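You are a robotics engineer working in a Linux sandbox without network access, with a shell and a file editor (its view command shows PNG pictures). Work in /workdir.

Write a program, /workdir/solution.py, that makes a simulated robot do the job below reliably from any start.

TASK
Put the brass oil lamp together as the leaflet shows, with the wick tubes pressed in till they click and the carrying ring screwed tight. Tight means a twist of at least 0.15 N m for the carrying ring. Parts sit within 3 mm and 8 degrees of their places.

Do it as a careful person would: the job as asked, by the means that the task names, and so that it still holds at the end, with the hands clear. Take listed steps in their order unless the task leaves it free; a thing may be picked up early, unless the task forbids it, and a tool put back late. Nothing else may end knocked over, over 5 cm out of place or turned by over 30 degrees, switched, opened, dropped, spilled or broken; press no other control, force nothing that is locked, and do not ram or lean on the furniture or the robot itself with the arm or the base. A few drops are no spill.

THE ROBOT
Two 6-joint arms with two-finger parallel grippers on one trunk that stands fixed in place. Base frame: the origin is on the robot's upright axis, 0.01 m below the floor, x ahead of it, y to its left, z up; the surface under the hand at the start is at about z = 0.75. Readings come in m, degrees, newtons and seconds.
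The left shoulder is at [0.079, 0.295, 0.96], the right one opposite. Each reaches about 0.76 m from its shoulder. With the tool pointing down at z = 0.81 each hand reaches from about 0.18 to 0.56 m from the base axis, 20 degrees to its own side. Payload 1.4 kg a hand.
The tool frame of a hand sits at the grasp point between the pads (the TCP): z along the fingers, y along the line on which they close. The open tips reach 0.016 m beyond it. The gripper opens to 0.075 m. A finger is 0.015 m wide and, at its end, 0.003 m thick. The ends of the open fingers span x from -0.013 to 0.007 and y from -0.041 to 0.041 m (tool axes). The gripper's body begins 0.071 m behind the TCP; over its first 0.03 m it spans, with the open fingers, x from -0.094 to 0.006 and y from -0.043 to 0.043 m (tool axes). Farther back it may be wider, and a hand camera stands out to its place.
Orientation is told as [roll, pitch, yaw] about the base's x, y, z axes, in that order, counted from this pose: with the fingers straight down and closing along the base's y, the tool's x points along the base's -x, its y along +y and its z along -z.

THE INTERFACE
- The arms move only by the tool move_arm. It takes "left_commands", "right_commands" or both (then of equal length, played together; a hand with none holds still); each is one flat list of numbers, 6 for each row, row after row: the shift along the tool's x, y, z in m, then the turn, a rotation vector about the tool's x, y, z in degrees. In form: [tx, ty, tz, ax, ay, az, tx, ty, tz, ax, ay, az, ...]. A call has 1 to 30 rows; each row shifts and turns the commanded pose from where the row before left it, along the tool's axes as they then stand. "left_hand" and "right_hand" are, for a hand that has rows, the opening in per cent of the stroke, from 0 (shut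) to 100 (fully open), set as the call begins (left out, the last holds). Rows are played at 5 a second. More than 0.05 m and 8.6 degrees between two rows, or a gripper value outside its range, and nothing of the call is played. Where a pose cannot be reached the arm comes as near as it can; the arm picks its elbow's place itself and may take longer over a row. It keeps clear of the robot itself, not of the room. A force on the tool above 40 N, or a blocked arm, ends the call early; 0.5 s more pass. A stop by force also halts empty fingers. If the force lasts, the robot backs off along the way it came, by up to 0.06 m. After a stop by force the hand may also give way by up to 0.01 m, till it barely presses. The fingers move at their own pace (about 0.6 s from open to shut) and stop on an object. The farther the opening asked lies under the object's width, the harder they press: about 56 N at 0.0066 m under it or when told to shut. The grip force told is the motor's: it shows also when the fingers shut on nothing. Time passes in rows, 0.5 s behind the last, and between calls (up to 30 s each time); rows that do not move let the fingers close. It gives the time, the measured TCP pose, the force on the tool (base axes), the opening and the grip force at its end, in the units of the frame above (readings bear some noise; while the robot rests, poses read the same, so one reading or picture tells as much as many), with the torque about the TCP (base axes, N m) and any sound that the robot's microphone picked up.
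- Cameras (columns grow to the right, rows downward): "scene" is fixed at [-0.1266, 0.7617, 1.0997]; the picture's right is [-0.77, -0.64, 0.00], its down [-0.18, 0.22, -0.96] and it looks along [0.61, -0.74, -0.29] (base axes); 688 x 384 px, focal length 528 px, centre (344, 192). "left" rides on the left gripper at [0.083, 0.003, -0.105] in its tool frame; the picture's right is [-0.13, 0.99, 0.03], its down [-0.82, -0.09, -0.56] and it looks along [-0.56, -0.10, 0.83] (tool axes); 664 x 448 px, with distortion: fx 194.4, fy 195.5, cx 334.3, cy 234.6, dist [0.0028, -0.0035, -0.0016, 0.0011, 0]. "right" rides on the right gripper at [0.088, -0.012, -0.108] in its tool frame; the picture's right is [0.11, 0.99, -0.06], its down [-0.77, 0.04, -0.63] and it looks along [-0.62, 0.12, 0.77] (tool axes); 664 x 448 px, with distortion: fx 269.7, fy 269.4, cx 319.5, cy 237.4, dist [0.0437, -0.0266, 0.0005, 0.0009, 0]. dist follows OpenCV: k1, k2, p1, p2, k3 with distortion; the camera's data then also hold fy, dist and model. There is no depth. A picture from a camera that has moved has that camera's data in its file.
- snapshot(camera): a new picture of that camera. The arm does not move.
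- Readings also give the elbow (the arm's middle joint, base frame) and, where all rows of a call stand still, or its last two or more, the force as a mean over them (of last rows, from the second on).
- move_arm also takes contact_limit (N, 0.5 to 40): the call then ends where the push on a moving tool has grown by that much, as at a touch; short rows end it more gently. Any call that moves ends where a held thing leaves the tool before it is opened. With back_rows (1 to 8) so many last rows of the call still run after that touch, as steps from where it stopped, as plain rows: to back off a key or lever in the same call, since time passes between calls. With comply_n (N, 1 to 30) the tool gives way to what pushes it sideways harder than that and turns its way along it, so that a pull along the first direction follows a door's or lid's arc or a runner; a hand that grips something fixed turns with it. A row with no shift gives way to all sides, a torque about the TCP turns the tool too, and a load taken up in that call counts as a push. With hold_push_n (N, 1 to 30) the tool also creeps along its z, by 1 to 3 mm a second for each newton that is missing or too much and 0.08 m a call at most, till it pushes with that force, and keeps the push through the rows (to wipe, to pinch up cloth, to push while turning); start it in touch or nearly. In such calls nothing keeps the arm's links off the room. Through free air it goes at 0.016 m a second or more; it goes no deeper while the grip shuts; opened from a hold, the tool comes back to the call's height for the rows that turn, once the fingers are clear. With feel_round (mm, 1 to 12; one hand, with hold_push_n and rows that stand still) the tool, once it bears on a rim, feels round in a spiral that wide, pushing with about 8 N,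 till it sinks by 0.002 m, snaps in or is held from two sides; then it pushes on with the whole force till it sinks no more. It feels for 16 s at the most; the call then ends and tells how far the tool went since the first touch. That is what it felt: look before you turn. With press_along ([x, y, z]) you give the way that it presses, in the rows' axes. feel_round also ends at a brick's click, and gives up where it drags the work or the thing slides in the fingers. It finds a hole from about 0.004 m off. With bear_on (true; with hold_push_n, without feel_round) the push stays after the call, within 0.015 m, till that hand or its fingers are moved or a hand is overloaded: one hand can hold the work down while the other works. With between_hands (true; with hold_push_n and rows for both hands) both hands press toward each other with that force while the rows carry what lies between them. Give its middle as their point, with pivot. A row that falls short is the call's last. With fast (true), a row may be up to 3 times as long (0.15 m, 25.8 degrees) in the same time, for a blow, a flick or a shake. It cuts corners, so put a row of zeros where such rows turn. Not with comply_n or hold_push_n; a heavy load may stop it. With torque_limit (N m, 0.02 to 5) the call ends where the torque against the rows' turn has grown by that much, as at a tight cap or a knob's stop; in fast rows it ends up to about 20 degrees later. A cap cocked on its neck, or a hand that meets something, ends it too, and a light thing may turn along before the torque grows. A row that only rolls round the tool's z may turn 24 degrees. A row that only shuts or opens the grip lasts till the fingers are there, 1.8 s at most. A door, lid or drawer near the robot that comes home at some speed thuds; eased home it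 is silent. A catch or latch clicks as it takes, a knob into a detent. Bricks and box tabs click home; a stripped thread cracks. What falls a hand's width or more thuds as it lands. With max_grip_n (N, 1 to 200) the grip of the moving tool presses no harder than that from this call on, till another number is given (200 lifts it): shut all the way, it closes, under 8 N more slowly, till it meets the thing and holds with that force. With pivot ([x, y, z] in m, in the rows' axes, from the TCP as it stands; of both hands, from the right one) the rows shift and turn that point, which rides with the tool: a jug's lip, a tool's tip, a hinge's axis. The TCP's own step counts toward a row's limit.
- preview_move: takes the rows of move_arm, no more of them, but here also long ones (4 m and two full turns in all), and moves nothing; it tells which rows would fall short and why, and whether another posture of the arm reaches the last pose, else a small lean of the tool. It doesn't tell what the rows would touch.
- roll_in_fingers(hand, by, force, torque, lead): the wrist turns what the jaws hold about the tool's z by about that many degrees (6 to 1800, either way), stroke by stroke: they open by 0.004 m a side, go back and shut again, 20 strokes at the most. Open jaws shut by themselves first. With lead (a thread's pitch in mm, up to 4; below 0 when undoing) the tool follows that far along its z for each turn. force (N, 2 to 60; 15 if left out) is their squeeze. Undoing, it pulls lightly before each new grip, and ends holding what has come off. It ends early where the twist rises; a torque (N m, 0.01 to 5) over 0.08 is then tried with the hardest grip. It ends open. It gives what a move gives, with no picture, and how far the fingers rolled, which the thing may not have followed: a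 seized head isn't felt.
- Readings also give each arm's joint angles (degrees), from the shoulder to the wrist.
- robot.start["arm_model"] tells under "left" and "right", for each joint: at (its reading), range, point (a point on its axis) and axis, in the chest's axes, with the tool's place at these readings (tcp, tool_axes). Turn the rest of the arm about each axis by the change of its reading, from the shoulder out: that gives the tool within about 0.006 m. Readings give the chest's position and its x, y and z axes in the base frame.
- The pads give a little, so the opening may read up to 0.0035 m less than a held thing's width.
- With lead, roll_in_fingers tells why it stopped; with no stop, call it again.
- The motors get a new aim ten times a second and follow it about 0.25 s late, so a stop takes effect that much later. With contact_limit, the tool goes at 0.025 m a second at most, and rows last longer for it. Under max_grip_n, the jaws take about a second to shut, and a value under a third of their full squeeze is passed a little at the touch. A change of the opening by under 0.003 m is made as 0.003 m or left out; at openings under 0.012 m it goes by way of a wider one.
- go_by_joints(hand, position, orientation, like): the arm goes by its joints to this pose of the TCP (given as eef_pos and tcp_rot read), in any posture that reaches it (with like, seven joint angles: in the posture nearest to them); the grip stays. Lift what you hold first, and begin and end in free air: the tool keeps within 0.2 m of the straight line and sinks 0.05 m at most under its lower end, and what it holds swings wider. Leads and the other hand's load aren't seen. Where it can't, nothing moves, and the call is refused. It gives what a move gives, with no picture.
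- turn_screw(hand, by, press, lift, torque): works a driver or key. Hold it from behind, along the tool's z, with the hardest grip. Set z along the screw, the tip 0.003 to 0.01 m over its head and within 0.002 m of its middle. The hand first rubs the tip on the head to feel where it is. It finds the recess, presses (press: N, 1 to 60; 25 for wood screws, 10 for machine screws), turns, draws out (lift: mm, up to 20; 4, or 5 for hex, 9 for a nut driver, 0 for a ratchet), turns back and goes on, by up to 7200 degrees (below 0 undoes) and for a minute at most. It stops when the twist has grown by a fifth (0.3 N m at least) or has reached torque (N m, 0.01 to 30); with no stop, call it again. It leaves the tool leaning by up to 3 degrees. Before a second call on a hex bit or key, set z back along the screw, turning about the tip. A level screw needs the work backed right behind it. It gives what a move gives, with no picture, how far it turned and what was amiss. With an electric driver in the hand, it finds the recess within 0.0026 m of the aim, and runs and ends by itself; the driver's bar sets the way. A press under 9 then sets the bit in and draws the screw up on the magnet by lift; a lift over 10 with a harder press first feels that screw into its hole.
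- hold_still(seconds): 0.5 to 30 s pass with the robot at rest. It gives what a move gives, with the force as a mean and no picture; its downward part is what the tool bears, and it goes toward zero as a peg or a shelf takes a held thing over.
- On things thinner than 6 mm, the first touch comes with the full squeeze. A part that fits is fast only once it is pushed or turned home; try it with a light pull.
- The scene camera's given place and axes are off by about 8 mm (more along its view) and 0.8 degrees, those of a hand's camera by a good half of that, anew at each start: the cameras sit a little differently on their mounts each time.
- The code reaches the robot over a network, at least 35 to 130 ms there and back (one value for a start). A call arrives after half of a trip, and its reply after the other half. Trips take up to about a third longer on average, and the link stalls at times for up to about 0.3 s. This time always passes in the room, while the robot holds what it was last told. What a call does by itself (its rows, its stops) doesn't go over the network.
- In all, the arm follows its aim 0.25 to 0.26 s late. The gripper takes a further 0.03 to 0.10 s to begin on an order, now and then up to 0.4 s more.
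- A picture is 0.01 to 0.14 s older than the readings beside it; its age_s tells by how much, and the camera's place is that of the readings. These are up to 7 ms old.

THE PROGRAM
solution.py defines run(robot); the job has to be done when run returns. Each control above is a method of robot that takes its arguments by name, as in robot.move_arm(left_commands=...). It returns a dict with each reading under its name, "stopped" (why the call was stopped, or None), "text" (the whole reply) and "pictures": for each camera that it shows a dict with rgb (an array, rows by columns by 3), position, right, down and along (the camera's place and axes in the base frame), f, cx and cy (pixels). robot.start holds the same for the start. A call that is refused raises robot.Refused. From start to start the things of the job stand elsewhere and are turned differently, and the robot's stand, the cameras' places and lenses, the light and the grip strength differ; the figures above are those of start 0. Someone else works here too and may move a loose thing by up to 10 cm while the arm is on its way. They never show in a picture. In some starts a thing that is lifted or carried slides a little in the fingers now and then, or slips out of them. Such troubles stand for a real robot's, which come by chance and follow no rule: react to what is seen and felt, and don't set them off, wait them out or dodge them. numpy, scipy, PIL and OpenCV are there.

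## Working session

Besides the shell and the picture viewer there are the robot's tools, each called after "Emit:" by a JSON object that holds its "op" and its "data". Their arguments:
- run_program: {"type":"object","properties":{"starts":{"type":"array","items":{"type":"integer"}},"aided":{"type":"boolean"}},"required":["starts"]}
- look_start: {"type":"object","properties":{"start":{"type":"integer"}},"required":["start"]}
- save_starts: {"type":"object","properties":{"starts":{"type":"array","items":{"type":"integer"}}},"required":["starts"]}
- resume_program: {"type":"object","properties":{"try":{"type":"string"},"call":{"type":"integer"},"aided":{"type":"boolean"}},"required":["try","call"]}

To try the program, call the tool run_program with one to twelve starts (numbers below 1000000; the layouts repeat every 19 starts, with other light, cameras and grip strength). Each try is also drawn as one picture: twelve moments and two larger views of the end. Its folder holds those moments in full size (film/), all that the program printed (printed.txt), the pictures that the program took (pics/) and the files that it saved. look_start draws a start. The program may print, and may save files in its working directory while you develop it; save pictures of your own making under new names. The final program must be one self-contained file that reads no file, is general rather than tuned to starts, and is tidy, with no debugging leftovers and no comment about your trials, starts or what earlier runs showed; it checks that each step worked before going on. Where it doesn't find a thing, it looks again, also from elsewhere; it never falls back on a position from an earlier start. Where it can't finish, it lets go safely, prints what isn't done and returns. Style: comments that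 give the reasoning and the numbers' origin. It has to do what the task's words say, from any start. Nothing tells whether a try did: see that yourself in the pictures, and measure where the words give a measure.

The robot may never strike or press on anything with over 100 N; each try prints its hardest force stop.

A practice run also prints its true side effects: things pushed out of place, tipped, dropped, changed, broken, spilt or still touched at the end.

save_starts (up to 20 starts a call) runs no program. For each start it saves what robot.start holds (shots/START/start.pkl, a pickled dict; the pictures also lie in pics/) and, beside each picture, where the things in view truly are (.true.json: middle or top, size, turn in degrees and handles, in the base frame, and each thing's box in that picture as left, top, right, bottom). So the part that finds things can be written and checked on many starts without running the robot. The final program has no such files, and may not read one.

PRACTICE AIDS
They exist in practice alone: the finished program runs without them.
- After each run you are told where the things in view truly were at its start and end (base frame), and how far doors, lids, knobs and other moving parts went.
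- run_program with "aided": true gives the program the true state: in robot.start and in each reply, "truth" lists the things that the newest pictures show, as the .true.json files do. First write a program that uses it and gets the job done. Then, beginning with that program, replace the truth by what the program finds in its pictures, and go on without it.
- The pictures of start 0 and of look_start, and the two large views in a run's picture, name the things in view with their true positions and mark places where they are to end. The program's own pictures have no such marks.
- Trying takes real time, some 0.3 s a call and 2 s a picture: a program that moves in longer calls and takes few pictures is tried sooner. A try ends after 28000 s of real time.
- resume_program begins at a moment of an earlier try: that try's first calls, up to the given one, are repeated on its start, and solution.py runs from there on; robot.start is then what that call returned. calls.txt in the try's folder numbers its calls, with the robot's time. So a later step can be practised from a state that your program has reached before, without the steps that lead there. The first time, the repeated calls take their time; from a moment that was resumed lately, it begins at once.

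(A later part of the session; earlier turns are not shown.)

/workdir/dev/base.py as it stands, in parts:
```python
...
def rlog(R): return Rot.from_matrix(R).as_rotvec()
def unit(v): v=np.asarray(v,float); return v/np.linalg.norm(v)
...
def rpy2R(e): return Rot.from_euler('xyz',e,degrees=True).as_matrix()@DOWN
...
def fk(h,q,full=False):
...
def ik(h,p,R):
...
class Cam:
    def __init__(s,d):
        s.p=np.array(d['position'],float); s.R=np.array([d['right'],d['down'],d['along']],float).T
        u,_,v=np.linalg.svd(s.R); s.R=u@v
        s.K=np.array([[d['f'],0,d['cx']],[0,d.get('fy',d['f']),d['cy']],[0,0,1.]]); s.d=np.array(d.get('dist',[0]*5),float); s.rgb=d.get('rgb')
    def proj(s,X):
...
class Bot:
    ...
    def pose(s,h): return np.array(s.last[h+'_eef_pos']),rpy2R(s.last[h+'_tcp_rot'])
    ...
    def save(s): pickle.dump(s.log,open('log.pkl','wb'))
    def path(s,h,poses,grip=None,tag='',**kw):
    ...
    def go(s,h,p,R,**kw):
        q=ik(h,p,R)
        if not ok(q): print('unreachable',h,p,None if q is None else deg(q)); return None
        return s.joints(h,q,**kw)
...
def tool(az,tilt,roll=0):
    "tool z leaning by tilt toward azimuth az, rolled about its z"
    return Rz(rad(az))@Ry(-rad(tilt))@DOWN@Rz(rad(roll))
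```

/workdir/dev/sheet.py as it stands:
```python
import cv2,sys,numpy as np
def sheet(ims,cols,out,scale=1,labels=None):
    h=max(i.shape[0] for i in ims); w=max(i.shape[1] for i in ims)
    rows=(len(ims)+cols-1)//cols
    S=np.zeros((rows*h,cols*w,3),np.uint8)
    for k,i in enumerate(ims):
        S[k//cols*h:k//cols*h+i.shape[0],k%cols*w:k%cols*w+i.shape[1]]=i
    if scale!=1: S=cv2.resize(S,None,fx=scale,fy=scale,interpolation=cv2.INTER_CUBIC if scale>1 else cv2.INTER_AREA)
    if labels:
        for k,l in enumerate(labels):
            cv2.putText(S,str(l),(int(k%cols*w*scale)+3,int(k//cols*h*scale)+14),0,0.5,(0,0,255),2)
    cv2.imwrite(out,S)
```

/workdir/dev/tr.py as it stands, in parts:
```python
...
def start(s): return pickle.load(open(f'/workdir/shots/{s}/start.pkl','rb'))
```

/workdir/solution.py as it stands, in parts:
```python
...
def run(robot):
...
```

View /workdir/tmp/a.png

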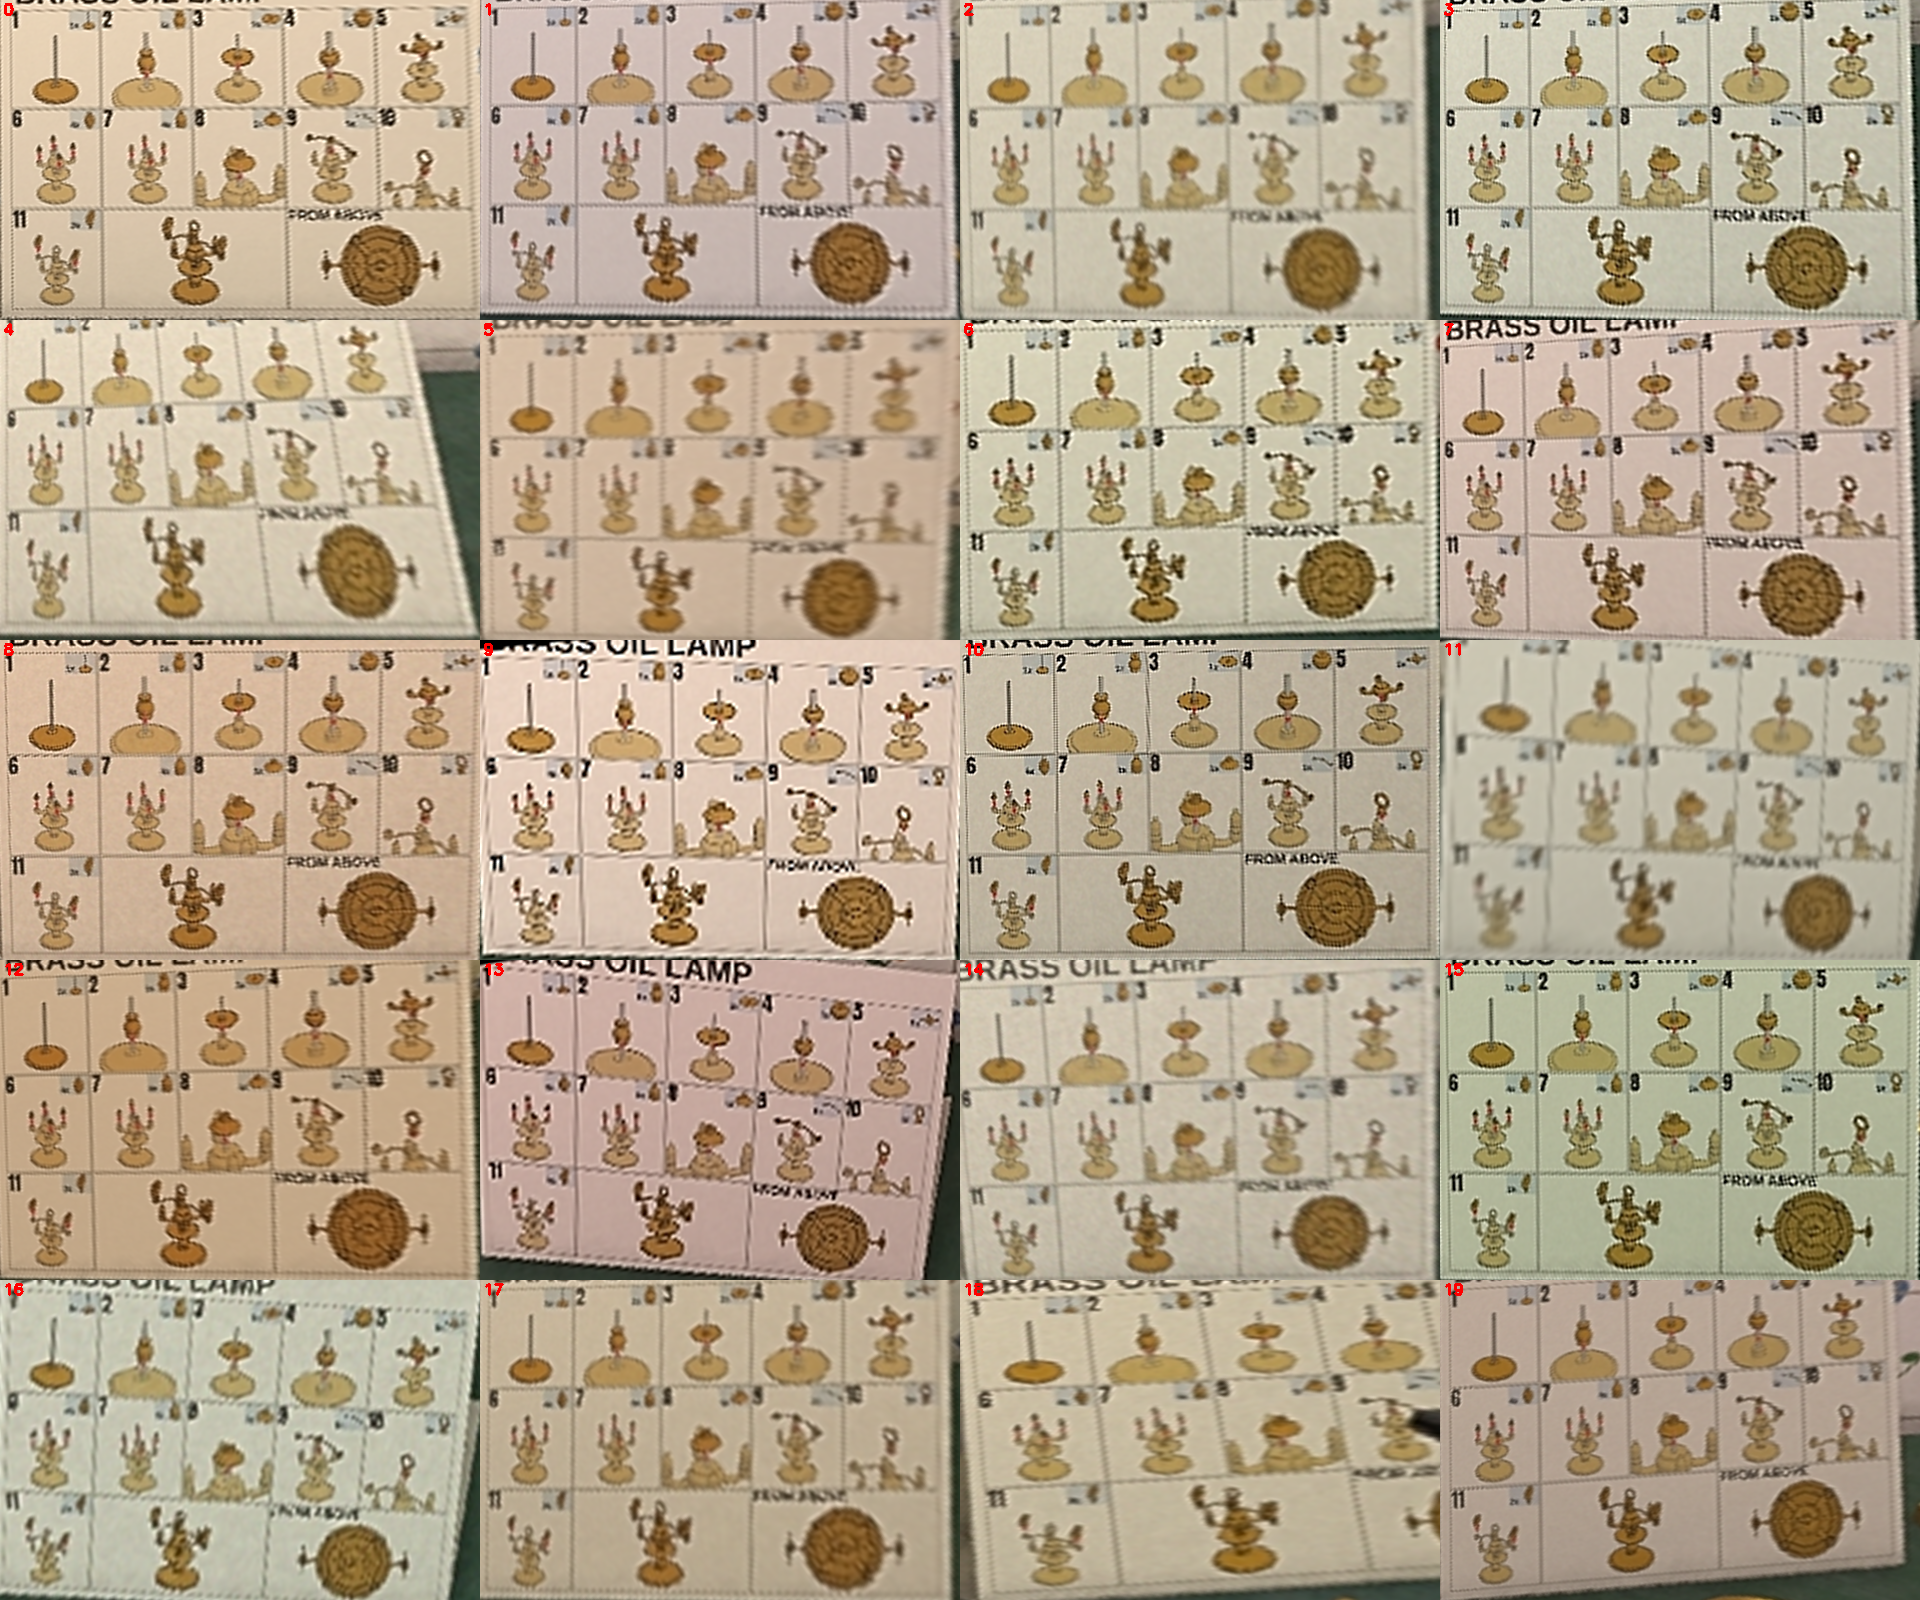

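```bash
cd /workdir/dev; cat > ld.py <<'E'
from base import *
import glob
from sheet import sheet
def RD(run): return glob.glob(f'/workdir/runs/{run:03d}_*')[0] if isinstance(run,int) else f'/workdir/runs/{run[0]:03d}_start{run[1]}'
def S(run,n):
    d=pickle.load(open(RD(run)+f'/s{n:03d}.pkl','rb')); d['C']=Cam(d['pic']); d['bgr']=d['pic']['rgb'][...,::-1].copy(); return d
def up(i,k): return cv2.resize(i,None,fx=k,fy=k,interpolation=cv2.INTER_CUBIC)
E
rm ../tmp/*.png; python3 -c "
from ld import *
o=[]
for r,n in((0,10),(0,60),(2,20),(2,70),(13,30),(13,80)):
    i=S((5,r),n)['bgr']; g=np.log(i.astype(np.float32).sum(2)+10); f=cv2.GaussianBlur(g,(0,0),1.5)-cv2.GaussianBlur(g,(0,0),8)
    o+=[i,cv2.cvtColor(np.clip(128+f*2500,0,255).astype(np.uint8),cv2.COLOR_GRAY2BGR)]
sheet(o,4,'../tmp/a.png',.7)"
```

```text
(no output)
```

View /workdir/tmp/a.png

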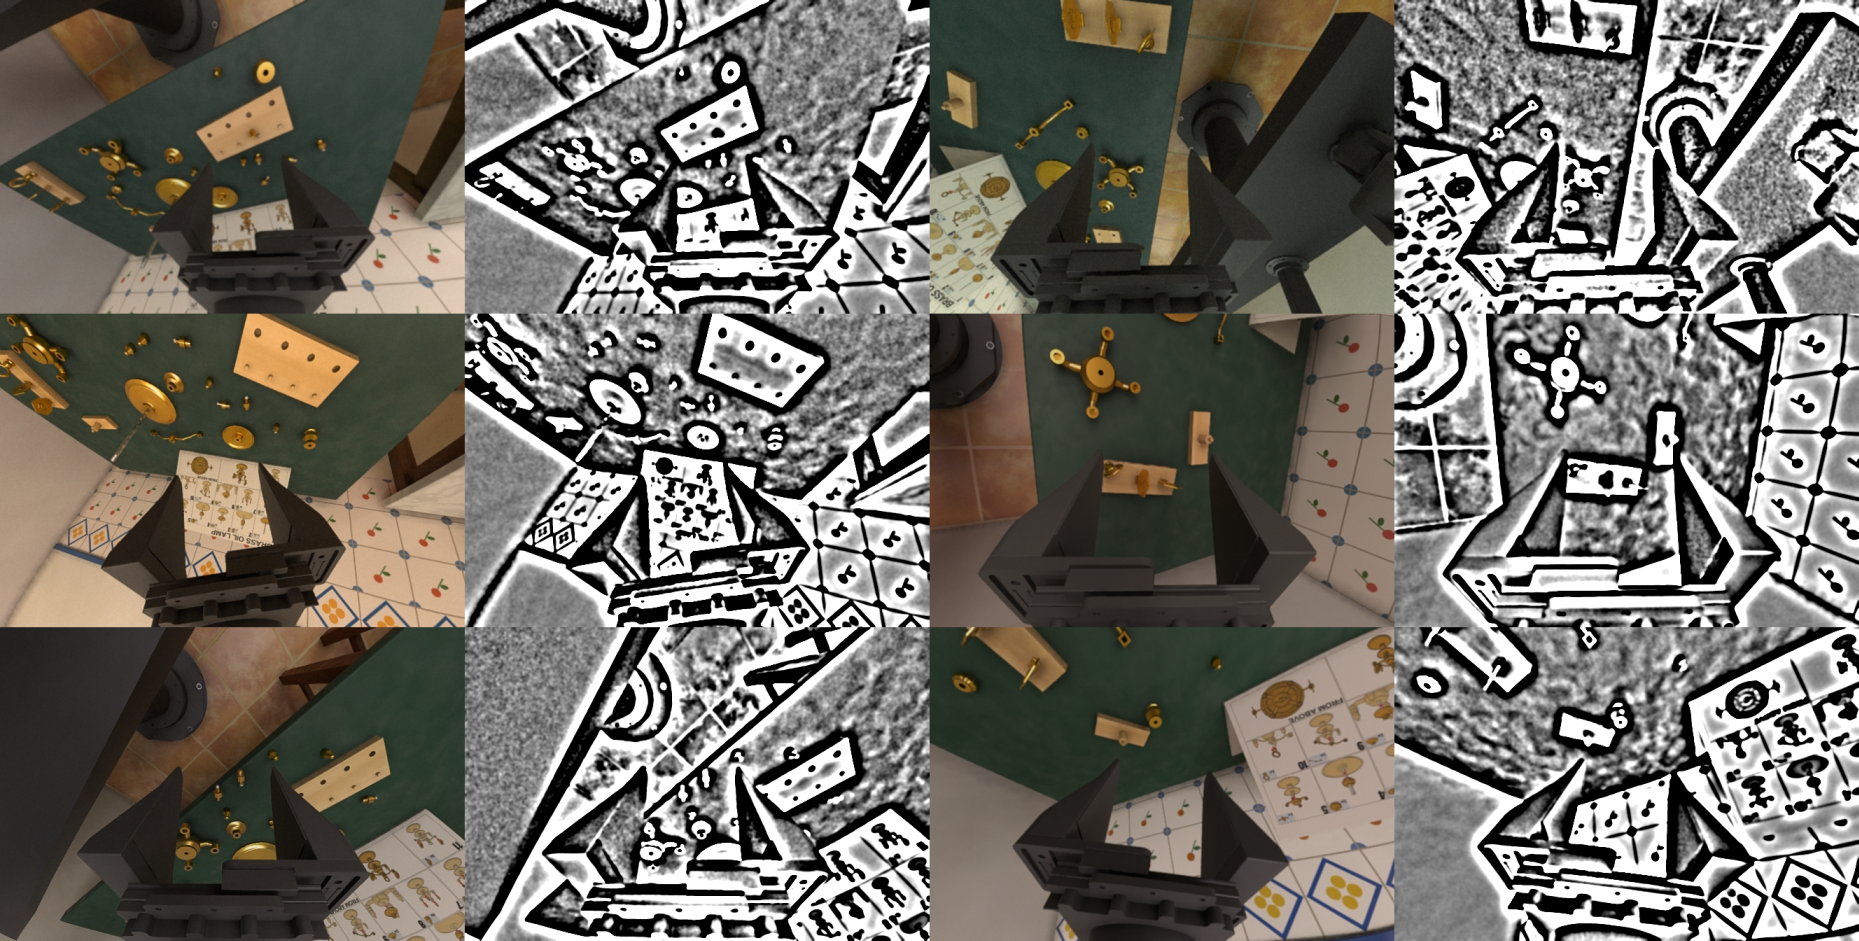

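```bash
cd /workdir/dev; cat > sfm.py <<'E'
from ld import *; import sys, scipy.sparse as sp
st=int(sys.argv[1]); run=(5,st)
D=[S(run,n) for n in range(2,92)]; N=len(D)
masks={}
for h in SG:
    g=np.array([d['bgr'].max(2) for d in D if d['cam']==h]); sat=np.array([np.ptp(d['bgr'],axis=2) for d in D if d['cam']==h])
    m=((np.percentile(sat,80,axis=0)<18)).astype(np.uint8); m=cv2.morphologyEx(m,cv2.MORPH_OPEN,np.ones((3,3))); masks[h]=(1-cv2.dilate(m,np.ones((21,21))))*255
sift=cv2.SIFT_create(900,contrastThreshold=.015,enable_precise_upscale=True)
for d in D:
    k,de=sift.detectAndCompute(d['bgr'],masks[d['cam']]); de=np.sqrt(de/de.sum(1,keepdims=True)); d['de']=de
    d['uv']=np.array([x.pt for x in k]); d['sz']=np.array([x.size for x in k]); d['b']=d['C'].ray(d['uv'])@d['C'].R
P=np.array([d['C'].p for d in D]); R=np.array([d['C'].R for d in D]); P0=P.copy(); R0=R.copy()
def match(tol,ratio):
    M=[]
    for i in range(N):
        for j in range(i):
            a=D[i]['b']@R[i].T; b=D[j]['b']@R[j].T; t=P[j]-P[i]; L=np.linalg.norm(t); t=t/L
            if L>.45: continue
            s=D[i]['de']@D[j]['de'].T; I,J=np.nonzero(s>.86)
            if len(I)<5: continue
            s=s[I,J]; a=a[I]; b=b[J]; na=np.cross(t,a); nb=np.cross(t,b)
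            e=np.abs((na*b).sum(1))/np.sqrt(.5*((na**2).sum(1)+(nb**2).sum(1)))
            g=(e<tol)&((na*nb).sum(1)>0)&(np.arccos(b@t)-np.arccos(a@t)>-tol)&((a*b).sum(1)>.7)
            I,J,s=I[g],J[g],np.sqrt(2-2*s[g].clip(max=1))
            if len(I)<5: continue
            T=np.full((len(D[i]['b']),len(D[j]['b'])),.55,np.float32); T[I,J]=s
            g=(T.argmin(1)[I]==J)&(T.argmin(0)[J]==I); I,J,s=I[g],J[g],s[g]; T[I,J]=.55
            g=(s<ratio*T.min(1)[I])&(s<ratio*T.min(0)[J])
            if g.sum()>=6: M.append(np.c_[np.full(g.sum(),i),I[g],np.full(g.sum(),j),J[g]])
    return np.vstack(M)
def solve(M,scales):
    global P,R
    A=np.array([D[i]['b'][k] for i,k in M[:,:2]]); B=np.array([D[i]['b'][k] for i,k in M[:,2:]]); i=M[:,0]; j=M[:,2]
    for sc in scales:
        a=np.einsum('nab,nb->na',R[i],A); b=np.einsum('nab,nb->na',R[j],B); t=P[j]-P[i]
        n=np.sqrt(.5*((np.cross(t,a)**2).sum(1)+(np.cross(t,b)**2).sum(1)))[:,None]
        ab=np.cross(a,b); r=(ab*t).sum(1)/n[:,0]; gt=ab/n-r[:,None]*t/(t*t).sum(1)[:,None]
        Jv=np.c_[-gt,np.cross(a,np.cross(b,t))/n,gt,np.cross(b,np.cross(t,a))/n]
        w=1/(1+(r/sc)**2)/max(sc,.004)
        cols=np.c_[i[:,None]*6+np.arange(6),j[:,None]*6+np.arange(6)]
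        Jm=sp.csr_matrix(((Jv*w[:,None]).ravel(),(np.repeat(np.arange(len(r)),12),cols.ravel())),shape=(len(r),6*N))
        x=np.c_[P-P0,Rot.from_matrix(R@R0.transpose(0,2,1)).as_rotvec()].ravel(); W=np.tile([1/.006**2]*3+[1/.05**2]*3,N)
        dx=-np.linalg.solve((Jm.T@Jm).toarray()+np.diag(W),Jm.T@(r*w)+W*x).reshape(N,6)
        P=P+dx[:,:3]; R=Rot.from_rotvec(dx[:,3:]).as_matrix()@R
    print(len(M),'median res px',np.median(np.abs(r))*220,(np.abs(r)<.006).mean()); return r
M=match(.12,.72); solve(M,[.08]*4+[.04]*4+[.02]*5+[.01]*5+[.006]*5)
M=match(.02,.8); r=solve(M,[.01]*5+[.005]*12)
cnt=np.bincount(np.r_[M[np.abs(r)<.005,0],M[np.abs(r)<.005,2]],minlength=N)
pickle.dump(dict(P=P,R=R,P0=P0,R0=R0,cnt=cnt),open(f'../tmp/sfm{st}.pkl','wb'))
E
(time python3 sfm.py 0) 2>&1 & python3 sfm.py 2; wait; python3 sfm.py 13; python3 -c "
from ld import *
d=pickle.load(open('../tmp/sfm0.pkl','rb'))
for k in list(range(0,45,4))+list(range(45,90,4)):
  s=S((5,0),k+2); h=s['cam']; q=np.delete(s['last'][h+'_joint angles'],2); p,Rt=fk(h,rad(q)); E=d['R'][k]@d['R0'][k].T
  print(k,d['cnt'][k],q.round(),'tcp',((d['P'][k]+E@(p-d['P0'][k])-p)*1e3).round(1),'rot',deg(rlog(E)).round(2),'tool',deg(Rt.T@rlog(E)).round(2))
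"
```

```text
44021 median res px 0.27003739825075007 0.8025487835351309
71928 median res px 0.2612567012452887 0.868382271160049

real	0m46.851s
user	0m44.275s
sys	0m1.627s
48438 median res px 0.24556485093542998 0.7992072339898427
78403 median res px 0.24510315137485617 0.8598140377281481
40341 median res px 0.24351127972891284 0.7913784983019757
63183 median res px 0.23901096922584233 0.8607853378282133
0 2578 [-26.   4. 102.  67.  66.  10.] tcp [ 1.3 -0.9  0.6] rot [-1.64  2.62  2.52] tool [-0.28  1.74 -3.57]
4 1686 [-12.  12. 107.  52.  88.  94.] tcp [ 1.8  2.5 -2.6] rot [-1.26  1.88  2.61] tool [-2.    0.29 -2.81]
8 2195 [ -1.   8. 104.  63.  88.  -8.] tcp [ 0.5 -2.1  0. ] rot [-0.03  1.78  2.52] tool [ 0.02  1.72 -2.57]
12 1231 [   2.    8.  101.   71.   80. -102.] tcp [-3.   3.8 -0.3] rot [0.13 1.97 2.71] tool [ 1.48 -0.25 -3.01]
16 2713 [ 10.   8.  90.  59. 107.  -3.] tcp [-1.9  1.  -3.1] rot [-0.32  1.24  2.52] tool [-0.4   1.87 -2.07]
20 1692 [-14.  28.  84.  82.  97.  28.] tcp [ 7.3 -2.5  2. ] rot [0.17 1.28 2.4 ] tool [-0.56  1.39 -2.27]
24 1644 [ 29.  26.  82.  79.  83. -10.] tcp [2.6 4.4 1.2] rot [2.11 1.04 2.45] tool [-0.72  1.75 -2.82]
28 2052 [ 37.   8. 116.  61.  93.  -8.] tcp [ 3.7  7.1 -0. ] rot [2.09 0.16 2.83] tool [-1.09  1.74 -2.87]
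32 2757 [ 35.  -8. 126.  38. 102. -11.] tcp [-1.7  5.6 -5.6] rot [0.67 1.3  2.14] tool [-0.37  1.94 -1.67]
36 2068 [ -3. -22. 122.  67.  96.  95.] tcp [ 0.4  2.6 -4.1] rot [-0.58  1.55  2.34] tool [-1.79 -0.18 -2.22]
40 2181 [  2.  -5. 129.  33.  86. -99.] tcp [-4.1  4.2 -5.8] rot [-0.82  1.69  2.76] tool [ 1.49  0.04 -2.98]
44 437 [ 45. -42. 150.  43.  77. -75.] tcp [  0.8  14.7 -11.4] rot [1.53 1.92 2.13] tool [ 1.66  1.3  -2.47]
45 326 [-20.  -6. 104.  64.  94.  73.] tcp [-1.2 -0.  18.8] rot [-0.09  1.09  0.74] tool [ 0.95  0.06 -0.91]
49 1071 [  0. -22. 133.  42.  81.  10.] tcp [-1.9 -0.9  1.1] rot [-1.3  -1.33  0.42] tool [ 0.73 -1.32 -1.17]
53 704 [ 30. -25. 130.  60. 116. -44.] tcp [-4.3  2.1  0.1] rot [-0.62 -0.87  1.53] tool [ 1.19 -0.47 -1.35]
57 997 [ 31.   2.  99.  70.  70. -30.] tcp [-1.3 -0.7 -0.3] rot [-0.35 -1.96  0.81] tool [ 1.54 -0.36 -1.46]
61 971 [ -7.  -4. 109.  56.  66. -37.] tcp [-2.7  0.8  1.6] rot [-0.57 -1.84  0.85] tool [ 0.86 -1.06 -1.61]
65 1958 [ 31.  12. 121.  29.  72.  88.] tcp [ 2.3 -3.6 -1.8] rot [-1.69 -1.44  0.82] tool [ 0.19 -1.82 -1.5 ]
69 859 [-13.  24.  87.  62.  82.  26.] tcp [ 0.3 -2.2  3.5] rot [-0.75 -1.06  0.75] tool [-0.1  -1.15 -0.96]
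73 736 [-8. 33. 68. 76. 86. 63.] tcp [-0.1 -1.5  2.3] rot [-0.67 -0.77  1.25] tool [-0.44 -0.79 -1.33]
77 602 [ 10.  37.  63.  75. 107. -30.] tcp [0.8 0.2 3.9] rot [-0.31 -0.64  1.31] tool [ 0.74 -0.66 -1.11]
81 31 [-19.  51.  51.  82.  87. 102.] tcp [ 2.5 -0.4 -1.4] rot [0.18 0.03 1.63] tool [ 0.19 -0.   -1.63]
85 1428 [48. 25. 64. 76. 86. -9.] tcp [-4.1  3.7 -2.6] rot [-0.92 -1.86  1.34] tool [ 1.62 -0.2  -1.85]
89 936 [-20. -13. 131.  57.  61.  73.] tcp [-1.8 -2.7  0.7] rot [-0.75 -1.03  1.21] tool [-0.39 -0.35 -1.68]
```

```bash
cd /workdir/dev; sed -i 's/W=np.tile(\[1\/.006\*\*2\]/W=np.tile([1\/(.006 if sc>.0055 else .03)**2]/' sfm.py; cat >> sfm.py <<'E'
pickle.dump(dict(M=M[np.abs(r)<.005],b=[d['b'] for d in D],sz=[d['sz'] for d in D]),open(f'../tmp/match{st}.pkl','wb'))
E
(python3 sfm.py 0 & python3 sfm.py 2; wait; python3 sfm.py 13) >/dev/null
cat > ba.py <<'E'
from ld import *; import sys, scipy.sparse as sp
st=int(sys.argv[1]); d=pickle.load(open(f'../tmp/sfm{st}.pkl','rb')); m=pickle.load(open(f'../tmp/match{st}.pkl','rb'))
P,R,M=d['P'],d['R'],m['M']; N=len(P); off=np.r_[0,np.cumsum([len(b) for b in m['b']])]; B=np.vstack(m['b']); SZ=np.concatenate(m['sz']); im=np.repeat(np.arange(N),np.diff(off))
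G=sp.csr_matrix((np.ones(len(M)),(off[M[:,0]]+M[:,1],off[M[:,2]]+M[:,3])),shape=(len(B),)*2); G=(G+G.T).tocsr(); dg=np.diff(G.indptr)
used=np.zeros(len(B),bool); X=[];O=[]
for k in np.argsort(-dg):
    if used[k] or dg[k]<2: continue
    n=np.r_[k,G.indices[G.indptr[k]:G.indptr[k+1]]]; n=np.unique(np.r_[n,G[n].indices]); n=n[~used[n]]
    if len(n)<3: continue
    a=np.einsum('nab,nb->na',R[im[n]],B[n]); Q=np.eye(3)-a[:,:,None]*a[:,None]; w=np.ones(len(n))
    for it in range(8):
        x=np.linalg.solve((Q*w[:,None,None]).sum(0)+1e-12*np.eye(3),np.einsum('n,nab,nb->a',w,Q,P[im[n]])); v=x-P[im[n]]; e=np.linalg.norm(v/np.linalg.norm(v,axis=1)[:,None]-a,axis=1); w=1/(1+(e/.004)**2)
    g=e<.008
    if g.sum()<3 or (a[g]@a[g].T).min()>.99: continue
    used[n[g]]=True; O+=[(len(X),o) for o in n[g]]; X.append(x)
X=np.array(X); O=np.array(O); pt=O[:,0]; ci=im[O[:,1]]; b=B[O[:,1]]; obs=b[:,:2]/b[:,2:]; sig=(.25+.05*SZ[O[:,1]])/220
def skew(v): 
    S=np.zeros(v.shape+(3,)); S[:,0,1]=-v[:,2];S[:,0,2]=v[:,1];S[:,1,0]=v[:,2];S[:,1,2]=-v[:,0];S[:,2,0]=-v[:,1];S[:,2,1]=v[:,0]; return S
K=np.zeros((2,4))
for it in range(12):
    v=X[pt]-P[ci]; y=np.einsum('nab,na->nb',R[ci],v); u=y[:,:2]/y[:,2:]
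    JK=np.zeros((len(u),2,4)); JK[:,:,0]=u; JK[:,0,1]=1; JK[:,1,2]=1; JK[:,:,3]=u*(u*u).sum(1)[:,None]
    r=u+np.einsum('nak,nk->na',JK,K[ci//45])-obs
    Jp=np.zeros((len(u),2,3)); Jp[:,0,0]=Jp[:,1,1]=1; Jp[:,:,2]=-u; Jp=Jp/y[:,2,None,None]@R[ci].transpose(0,2,1)
    w=1/sig/np.sqrt(1+(r*r).sum(1)/sig**2/2)
    Jc=np.concatenate([-Jp,Jp@skew(v),JK],2)*w[:,None,None]; Jp=Jp*w[:,None,None]; rw=(r*w[:,None]).ravel()
    cols=np.c_[ci[:,None]*6+np.arange(6),6*N+(ci//45)[:,None]*4+np.arange(4)]
    A=sp.csr_matrix((Jc.ravel(),(np.repeat(np.arange(len(rw)),10),np.repeat(cols,2,0).ravel())),shape=(len(rw),6*N+8))
    Bm=sp.csr_matrix((Jp.ravel(),(np.repeat(np.arange(len(rw)),3),np.repeat(pt[:,None]*3+np.arange(3),2,0).ravel())))
    V=np.zeros((len(X),3,3)); np.add.at(V,pt,Jp.transpose(0,2,1)@Jp); Vi=sp.block_diag(np.linalg.inv(V+np.eye(3)*10)).tocsr()
    Wm=A.T@Bm; H=(A.T@A-Wm@Vi@Wm.T).toarray(); g=A.T@rw-Wm@(Vi@(Bm.T@rw))
    x=np.r_[np.c_[P-d['P0'],Rot.from_matrix(R@d['R0'].transpose(0,2,1)).as_rotvec()].ravel(),K.ravel()]; W=np.r_[np.tile([1/.01**2]*3+[1/.05**2]*3,N),[1e2 if it<7 else 1e14]*8]
    dx=-np.linalg.solve(H+np.diag(W),g+W*x); X-=(Vi@(Bm.T@rw+Wm.T@dx)).reshape(-1,3); K+=dx[-8:].reshape(2,4); dx=dx[:-8].reshape(N,6)
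    P=P+dx[:,:3]; R=Rot.from_rotvec(dx[:,3:]).as_matrix()@R
    if it==6: print('intr',K.ravel())
print(len(X),len(O),np.median(np.abs(r))*220,np.std(rw))
d.update(P=P,R=R,H=H[:-8,:-8],X=X,cnt=np.bincount(ci,minlength=N)); pickle.dump(d,open(f'../tmp/ba{st}.pkl','wb'))
E
for s in 0 2 13; do python3 ba.py $s; done
cat > reg.py <<'E'
from ld import *; import sys
def grav(h,q):
    p,R,P,A=fk(h,q,True)
    ms=[(1.47,(P[1]+P[2])/2,2),(.98,(P[2]+P[3])/2,3),(.47,P[3]*.2+P[4]*.8,4),(.4,P[4]+.035*R[:,2],5),(.6,P[4]+.075*R[:,2],6)]
    return np.array([sum(A[j]@np.cross(c-P[j],[0,0,-9.81*m]) for m,c,k in ms if k>j) for j in range(6)])
def load(st):
    d=pickle.load(open(f'../tmp/ba{st}.pkl','rb')); L=pickle.load(open(RD((5,st))+'/log.pkl','rb')); N=len(d['P']); F=[]
    for k in range(N):
        s=S((5,st),k+2); h=s['cam']; l=s['last']; q=ik(h,np.array(l[h+'_eef_pos']),rpy2R(l[h+'_tcp_rot'])); e=[e for e in L if e['r']['time_s']==l['time_s']][0]; qc=ik(h,*e['cmd'][h])
        p,R,P,A=fk(h,q,True); c=d['P0'][k]; J=np.vstack([np.cross(A,c-P).T,A.T]); t=grav(h,q); f={}
        f['off']=J; f['cam']=np.kron(np.eye(2),R); f['comp']=(J*t)[:,1:5]; f['sgn']=(J*np.tanh(t/.02))[:,3:5]; f['dir']=J*np.sign(qc-q); f['mot']=J*(qc-q); f['gain']=J*(q-rad([0,0,90,60,90,0])); f['cos']=J*np.cos(q-rad([0,0,90,60,90,0])); f['sin']=J*np.sin(q-rad([0,0,90,60,90,0]))
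        f['len']=np.array([np.r_[unit(P[j+1]-P[j]),0,0,0] for j in range(4)]).T
        f['base']=np.c_[np.eye(6)[:,:3],np.array([np.r_[np.cross(a,c-P[0]),a] for a in np.eye(3)[:2]]).T]
        f['tilt']=np.array([np.r_[np.cross(a,c-P[j]),a] for j in (1,2,3) for a in (unit(P[j+1]-P[j]),np.cross(A[j],unit(P[j+1]-P[j])))]).T
        f['q']=q; f['J']=J; f['t']=t; f['dq']=qc-q
        F.append(f)
    return d,F
def fit(d,F,names,show=False):
    N=len(F); y=np.c_[d['P']-d['P0'],Rot.from_matrix(d['R']@d['R0'].transpose(0,2,1)).as_rotvec()].ravel()
    blk=[np.hstack([f[n] for n in names]) for f in F]; m=blk[0].shape[1]; X=np.zeros((N,6,2*m+7))
    for k in range(N):
        X[k,:,k//45*m:k//45*m+m]=blk[k]; c=d['P'][k]-[.4,0,.75]; X[k,:,2*m:]=np.c_[np.eye(6)[:,:3],np.array([np.r_[np.cross(a,c),a] for a in np.eye(3)]).T,np.r_[c,0,0,0]]
    good=d['cnt']>120; w=(good[:,None]*np.array([1/.0005]*3+[1/.0015]*3)).ravel(); X=X.reshape(6*N,-1)
    b=np.linalg.solve((X.T*w**2)@X+np.eye(X.shape[1])/.05**2,X.T@(y*w**2)); r=(y-X@b).reshape(N,6)
    print('+'.join(names).ljust(40),good.sum(),(r[good,:3].std(0)*1e3).round(2),deg(r[good,3:].std(0)).round(3))
    if show:
      for a in range(2):
        i=a*m
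        for n in names: k=F[0][n].shape[1]; print('    ',a,n,(b[i:i+k]*1e3).round(1)); i+=k
      print('    gauge',(b[-7:]*1e3).round(1))
    return r,good
if __name__=='__main__':
  for st in (0,2,13):
    d,F=load(st); base=['off','cam','comp']; fit(d,F,base[:2]); fit(d,F,base)
    for n in ['sgn','dir','mot','gain','cos','len','base','tilt']: fit(d,F,base+[n])
E
python3 reg.py
```

```text
intr [-0.0004 -0.0024 -0.0024 -0.0001 -0.0012 -0.0025 -0.0029 -0.0006]
3224 21613 0.19627216596944108 0.5733464150015745
intr [-0.0001 -0.0019 -0.0021 -0.0002  0.0003 -0.0017 -0.0018 -0.0003]
3473 23270 0.16995228672396556 0.5464315394564212
intr [-0.0002 -0.0018 -0.0022 -0.0001 -0.0007 -0.002  -0.0021 -0.0003]
3219 20001 0.1690160764723349 0.5357105148236276
off+cam                                  72 [0.61 0.99 0.81] [0.194 0.191 0.192]
off+cam+comp                             72 [0.56 0.96 0.66] [0.104 0.107 0.183]
off+cam+comp+sgn                         72 [0.54 0.95 0.65] [0.102 0.101 0.183]
off+cam+comp+dir                         72 [0.47 0.55 0.54] [0.078 0.08  0.081]
off+cam+comp+mot                         72 [0.42 0.56 0.51] [0.077 0.082 0.073]
off+cam+comp+gain                        72 [0.53 0.93 0.63] [0.102 0.101 0.177]
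off+cam+comp+cos                         72 [0.55 0.95 0.62] [0.102 0.105 0.181]
off+cam+comp+len                         72 [0.54 0.95 0.65] [0.103 0.106 0.183]
off+cam+comp+base                        72 [0.51 0.93 0.6 ] [0.093 0.095 0.183]
off+cam+comp+tilt                        72 [0.53 0.93 0.65] [0.097 0.104 0.182]
off+cam                                  84 [0.77 0.98 0.95] [0.206 0.233 0.197]
off+cam+comp                             84 [0.75 0.9  0.72] [0.106 0.14  0.188]
off+cam+comp+sgn                         84 [0.74 0.9  0.72] [0.102 0.132 0.187]
off+cam+comp+dir                         84 [0.56 0.47 0.67] [0.082 0.109 0.077]
off+cam+comp+mot                         84 [0.59 0.55 0.67] [0.081 0.111 0.086]
off+cam+comp+gain                        84 [0.61 0.89 0.68] [0.104 0.138 0.19 ]
off+cam+comp+cos                         84 [0.73 0.9  0.71] [0.104 0.139 0.187]
off+cam+comp+len                         84 [0.64 0.87 0.64] [0.104 0.133 0.188]
off+cam+comp+base                        84 [0.62 0.87 0.58] [0.087 0.113 0.186]
off+cam+comp+tilt                        84 [0.71 0.89 0.68] [0.102 0.133 0.184]
off+cam                                  77 [1.01 1.13 0.8 ] [0.194 0.218 0.206]
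off+cam+comp                             77 [1.03 1.14 0.77] [0.112 0.134 0.206]
off+cam+comp+sgn                         77 [1.01 1.14 0.76] [0.108 0.126 0.206]
off+cam+comp+dir                         77 [0.98 0.75 0.71] [0.082 0.114 0.122]
off+cam+comp+mot                         77 [0.96 0.77 0.74] [0.084 0.117 0.124]
off+cam+comp+gain                        77 [0.87 1.1  0.77] [0.113 0.133 0.205]
off+cam+comp+cos                         77 [0.98 1.11 0.78] [0.11  0.133 0.205]
off+cam+comp+len                         77 [0.9  1.08 0.72] [0.107 0.127 0.205]
off+cam+comp+base                        77 [0.91 1.11 0.63] [0.085 0.113 0.205]
off+cam+comp+tilt                        77 [0.98 1.07 0.76] [0.104 0.136 0.193]
```

```bash
cd /workdir/dev; sed -i "s/1e2 if it<7 else 1e14/1e2/" ba.py; for s in 0 2 13; do python3 ba.py $s >/dev/null; done; sed -i "s/\[\[d\['f'\],0,d\['cx'\]\],\[0,d.get('fy',d\['f'\]),d\['cy'\]\]/[[d['f'],0,d['cx']-.5],[0,d.get('fy',d['f']),d['cy']-.5]/" base.py; grep -n "cx" base.py; python3 -c "
from reg import *
for st in (0,2,13):
    d,F=load(st); base=['off','cam','comp','dir']; fit(d,F,base)
    for n in ['sgn','mot','gain','cos','len','base','tilt']: fit(d,F,base+[n])
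    fit(d,F,base+['gain','cos','len','base','tilt','sgn'])
    fit(d,F,base+['sgn','base'],True)
"
```

```text
44:        s.K=np.array([[d['f'],0,d['cx']-.5],[0,d.get('fy',d['f']),d['cy']-.5],[0,0,1.]]); s.d=np.array(d.get('dist',[0]*5),float); s.rgb=d.get('rgb')
off+cam+comp+dir                         72 [0.47 0.5  0.53] [0.074 0.078 0.079]
off+cam+comp+dir+sgn                     72 [0.44 0.5  0.52] [0.069 0.071 0.077]
off+cam+comp+dir+mot                     72 [0.43 0.46 0.5 ] [0.071 0.077 0.066]
off+cam+comp+dir+gain                    72 [0.44 0.48 0.52] [0.072 0.073 0.075]
off+cam+comp+dir+cos                     72 [0.45 0.49 0.52] [0.074 0.076 0.078]
off+cam+comp+dir+len                     72 [0.44 0.49 0.52] [0.073 0.076 0.078]
off+cam+comp+dir+base                    72 [0.39 0.49 0.46] [0.052 0.065 0.076]
off+cam+comp+dir+tilt                    72 [0.45 0.47 0.52] [0.071 0.074 0.075]
off+cam+comp+dir+gain+cos+len+base+tilt+sgn 72 [0.32 0.41 0.42] [0.047 0.048 0.064]
off+cam+comp+dir+sgn+base                72 [0.36 0.49 0.45] [0.048 0.051 0.075]
     0 off [-5.1 -0.5 11.1 37.3  1.5 26. ]
     0 cam [ -1.4  -4.5  -3.1  -3.9   1.2 -22.9]
     0 comp [ 0.7  0.2  5.6 14.2]
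     0 dir [-2.9 -1.1 -0.5 -0.8 -1.7 -1. ]
     0 sgn [1.6 0.6]
     0 base [  4.5  -2.    0.3  23.1 -50.6]
     1 off [  4.2   8.    1.    2.1  -2.4 -10.8]
     1 cam [ -1.2   0.1  -0.3   8.5  -7.8 -13.1]
     1 comp [ 0.6 -0.   5.1  9.7]
     1 dir [-2.7 -1.2 -0.5 -0.9 -1.7 -1.3]
     1 sgn [2.3 1.4]
     1 base [ -3.3  -1.7 -11.1  18.9 -55.7]
    gauge [  1.1  -3.7 -10.7 -21.2  22.4 -14.1   4.8]
off+cam+comp+dir                         84 [0.54 0.45 0.56] [0.079 0.1   0.074]
off+cam+comp+dir+sgn                     84 [0.53 0.46 0.56] [0.077 0.099 0.073]
off+cam+comp+dir+mot                     84 [0.54 0.45 0.56] [0.078 0.092 0.07 ]
off+cam+comp+dir+gain                    84 [0.41 0.43 0.5 ] [0.076 0.103 0.075]
off+cam+comp+dir+cos                     84 [0.53 0.44 0.56] [0.079 0.097 0.074]
off+cam+comp+dir+len                     84 [0.42 0.36 0.44] [0.074 0.092 0.072]
off+cam+comp+dir+base                    84 [0.43 0.36 0.43] [0.056 0.075 0.066]
off+cam+comp+dir+tilt                    84 [0.55 0.43 0.51] [0.073 0.093 0.07 ]
off+cam+comp+dir+gain+cos+len+base+tilt+sgn 84 [0.35 0.34 0.4 ] [0.045 0.058 0.063]
off+cam+comp+dir+sgn+base                84 [0.39 0.37 0.43] [0.05  0.068 0.065]
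     0 off [21.5  9.3  2.1 33.9 -2.6 25.9]
     0 cam [ -1.5  -3.5  -2.    0.8   2.6 -24.5]
     0 comp [ 0.5 -0.1  6.8 13.6]
     0 dir [-3.  -1.2 -0.7 -1.  -1.5 -1.2]
     0 sgn [1.3 0.6]
     0 base [ 15.9   6.6  -9.5 -27.6  -1.9]
     1 off [-30.4  -0.3   3.2 -39.6 -37.2 -19.1]
     1 cam [ -4.3  -0.2  -2.8  -0.9   0.4 -22.4]
     1 comp [ 0.7  0.4  4.9 11.9]
     1 dir [-2.4 -0.6 -0.6 -0.7 -1.5 -1.3]
     1 sgn [1.9 0.7]
     1 base [-13.4   2.3  10.7 -33.5   2.9]
    gauge [  2.5   8.9   1.2  25.4 -14.5  13.9  -1.3]
off+cam+comp+dir                         77 [0.99 0.72 0.57] [0.083 0.105 0.12 ]
off+cam+comp+dir+sgn                     77 [0.97 0.71 0.57] [0.081 0.099 0.119]
off+cam+comp+dir+mot                     77 [0.98 0.68 0.57] [0.082 0.106 0.112]
off+cam+comp+dir+gain                    77 [0.84 0.65 0.55] [0.079 0.104 0.115]
off+cam+comp+dir+cos                     77 [0.95 0.69 0.56] [0.083 0.105 0.12 ]
off+cam+comp+dir+len                     77 [0.83 0.65 0.51] [0.081 0.097 0.119]
off+cam+comp+dir+base                    77 [0.83 0.68 0.42] [0.053 0.083 0.119]
off+cam+comp+dir+tilt                    77 [0.97 0.69 0.56] [0.081 0.103 0.111]
off+cam+comp+dir+gain+cos+len+base+tilt+sgn 77 [0.56 0.44 0.44] [0.054 0.071 0.095]
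off+cam+comp+dir+sgn+base                77 [0.82 0.68 0.43] [0.05  0.073 0.118]
     0 off [ 61.6   8.2   1.4   6.1  37.6 -20.2]
     0 cam [-6.5  1.4  4.1 -0.3  1.1 21.3]
     0 comp [ 0.7  0.5  4.6 15. ]
     0 dir [-2.8 -1.  -0.4 -1.  -1.5 -1.2]
     0 sgn [1.8 0.1]
     0 base [ 10.6   5.4  -3.6  -9.9 -34.7]
     1 off [-46.1   1.1  -1.3  66.4  20.  -16.6]
     1 cam [-1.1 -1.9 -6.4 -0.9 -1.5  2. ]
     1 comp [ 0.8 -1.   7.8 12.4]
     1 dir [-3.3 -1.3 -0.5 -0.9 -1.4 -1.1]
     1 sgn [1.7 0.7]
     1 base [ -6.6   9.5  -2.2  -8.5 -24.9]
    gauge [ 4.  14.8 -5.8 15.2 -2.7 53.4  3. ]
```

```bash
cd /workdir/dev
python3 -c "
from reg import *; from tr import *
for st in (0,2,13):
    d,F=load(st)
    for a in (0,1):
        f=F[a*45:a*45+45]; dq=np.array([x['dq'] for x in f]); t=np.array([x['t'] for x in f]); q=np.array([x['q'] for x in f]); mv=np.diff(q,axis=0); dq=dq[1:]; t=t[1:]
        o=''
        for j in range(6):
            g=np.abs(mv[:,j])>.03; s=np.sign(mv[g,j]); X=np.c_[s,s*np.abs(t[g,j]),t[g,j],np.ones(g.sum())]
            b=np.linalg.solve(X.T@X+1e-3*np.eye(4),X.T@dq[g,j]); o+=f'{(b*1e3).round(1)} {np.std(dq[g,j]-X@b)*1e3:.1f} |'
        print(st,a,o.replace('  ',' '))
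print(t.min(0),t.max(0))
C=[]
for s in range(20):
    d=start(s)
    for h in SG:
        R=rpy2R(d[h+'_tcp_rot']); c=d['pictures'][h]; C.append(np.r_[R.T@(c['position']-d[h+'_eef_pos']),R.T@c['along'],R.T@c['right'],c['f']])
C=np.array(C); print(C.min(0),C.mean(0),C.max(0),sep='\n')
"
```

```text
0 0 [ 6.3 0.  0. -0.3] 2.8 |[ 6.8 1.9 -0.4 0. ] 3.3 |[15.4 0.  0.9 -7.5] 4.9 |[10.5 3.2 0.4 -0.6] 4.3 |[ 14.3  1.3 -16.4 -0.9] 2.1 |[13.4 -0. -0. -2.1] 4.0 |
0 1 [ 7.4 0.  0. -2.2] 2.5 |[ 2.9 2.4 -0.1 -0.8] 4.9 |[ 2.7  2.5  3.6 -18.3] 9.0 |[12.1 6.7 -0.1 -1.8] 4.3 |[ 16.2 -9. -19.5 -0.9] 2.5 |[14. -0. 0. -1.] 2.5 |
2 0 [ 6.9 0.  0. -1.6] 3.3 |[ 4.9 2.2 -0.4 -1.5] 4.2 |[ 20.6 -0.7  5.1 -27.4] 6.8 |[12.5 7.7 0.2 1.4] 4.8 |[ 12.9 12. -14.7 -1.1] 2.6 |[13.3 -0.  0. -3.3] 3.6 |
2 1 [ 5.3 0.  0. -1.3] 3.7 |[ 2.4 2.4 -0.7 0.1] 5.4 |[32.6 -3.6 2.1 -6.9] 7.6 |[15.1 -0.3 -1.6 -3.5] 5.5 |[ 13.2  5.9 -14.7 -0.5] 2.4 |[13.6 0.  0. -1.2] 3.8 |
13 0 [ 6.3 0.  0. -1.3] 3.5 |[ 0.7 2.7 -0.5 1.3] 4.2 |[ 42.6 -5.3  4. -23.9] 4.6 |[10.5 5.5 4.9 -0.6] 3.8 |[14.  8.8 -9.5 -0.4] 2.6 |[11.7 -0. -0. -2.6] 4.0 |
13 1 [ 5.4 0.  0. -2.4] 3.7 |[ 5.4 2.2 -0.4 -1.8] 4.8 |[11.7 1.1 -1.8 9. ] 6.1 |[15.  0.8 0.1 -0.8] 4.2 |[ 12.4  2.9 -15.2  0.3] 2.8 |[16.2 -0.  0. -0.7] 3.9 |
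[ 0.      1.7386  3.924  -0.4997 -0.2998 -0.    ] [ 0.     11.9663  5.5411  0.7578  0.2786  0.    ]
[  0.0769  -0.0112  -0.1068  -0.673   -0.1226   0.7386  -0.1719   0.9809  -0.0905 164.4   ]
[  0.0823   0.001   -0.1039  -0.605    0.0046   0.7916   0.0074   0.9924  -0.001  214.8725]
[  0.0882   0.0124  -0.1003  -0.5498   0.1295   0.8351   0.1944   1.       0.1103 306.1   ]
```

```bash
cd /workdir; cat > solution.py <<'E'
import sys; sys.path.insert(0,'/workdir/dev')
from base import *
def run(robot):
    b=Bot(robot); h='left'
    try:
        for p,R in (([.45,.35,.88],tool(5,10)),([.62,.5,.95],tool(20,45))):
            b.go(h,p,R); q=ik(h,np.array(p),R)
            for k in range(4): b.path(h,[b.cmd[h]],tag='hold')
            for s in [4]*12+[-4]*20+[4]*16+[1]*8+[-50,0,0,-10,0,-2,-2,50,0,0,10,0,2,2]:
                q=q+s*1e-3; b.path(h,[fk(h,q)]*2,tag=str(s))
    finally: b.save()
E
```

```text
(no output)
```

Emit:
{"op": "run_program", "data": {"starts": [0], "aided": true}}

```text
start 0: the program crashed; ended at 59 s after 62 calls; force stops 0; side effects: none; picture: runs/006_start0/film.png
truly, at the start (base frame, m): lamp foot middle [0.554, 0.048, 0.853], turned -158.0 degrees; brass baluster middle [0.279, 0.345, 0.772], turned 50.0 degrees; drip dish middle [0.586, 0.191, 0.76], turned -63.0 degrees; ribbed ball middle [0.494, -0.131, 0.761], turned 19.0 degrees; four-spout oil font middle [0.391, -0.046, 0.768], turned 2.0 degrees; font lid middle [0.416, 0.102, 0.761], turned 131.0 degrees; snuffer cap middle [0.382, 0.313, 0.779], turned 157.0 degrees; snuffer cap middle [0.458, 0.282, 0.763], turned 122.0 degrees; snuffer cap middle [0.468, 0.142, 0.763], turned -43.0 degrees; snuffer cap middle [0.264, 0.268, 0.763], turned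 -4.0 degrees; shade arm middle [0.587, -0.116, 0.771], turned -131.0 degrees; brass shield middle [0.442, -0.346, 0.793], turned -165.0 degrees; brass shield middle [0.5, -0.336, 0.793], turned -171.0 degrees; wick tube middle [0.459, 0.32, 0.758], turned 0.0 degrees; wick tube middle [0.537, 0.332, 0.758], turned 144.0 degrees; wick tube middle [0.446, 0.465, 0.758], turned 26.0 degrees
truly, at the end (base frame, m): lamp foot middle [0.554, 0.048, 0.853], turned -158.0 degrees; brass baluster middle [0.279, 0.345, 0.772], turned 50.0 degrees; drip dish middle [0.586, 0.191, 0.76], turned -63.0 degrees; ribbed ball middle [0.494, -0.131, 0.761], turned 19.0 degrees; four-spout oil font middle [0.391, -0.046, 0.768], turned 2.0 degrees; font lid middle [0.416, 0.102, 0.761], turned 131.0 degrees; snuffer cap middle [0.382, 0.313, 0.779], turned 157.0 degrees; snuffer cap middle [0.458, 0.282, 0.763], turned 122.0 degrees; snuffer cap middle [0.468, 0.142, 0.763], turned -43.0 degrees; snuffer cap middle [0.264, 0.268, 0.763], turned -4.0 degrees; shade arm middle [0.587, -0.116, 0.771], turned -131.0 degrees; brass shield middle [0.442, -0.346, 0.793], turned -165.0 degrees; brass shield middle [0.5, -0.336, 0.793], turned -171.0 degrees; wick tube middle [0.459, 0.32, 0.758], turned 0.0 degrees; wick tube middle [0.537, 0.332, 0.758], turned 144.0 degrees; wick tube middle [0.446, 0.465, 0.758], turned 26.0 degrees
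Traceback (most recent call last):
  File "solution.py", line 10, in run
    q=q+s*1e-3; b.path(h,[fk(h,q)]*2,tag=str(s))
                ~~~~~~^^^^^^^^^^^^^^^^^^^^^^^^^^
  File "/workdir/dev/base.py", line 73, in path
    r=s.rec(s.r.move_arm(**a,**kw),tag)
            ~~~~~~~~~~~~^^^^^^^^^^
Refused: row 1 steps farther than a row can; nothing moved
```

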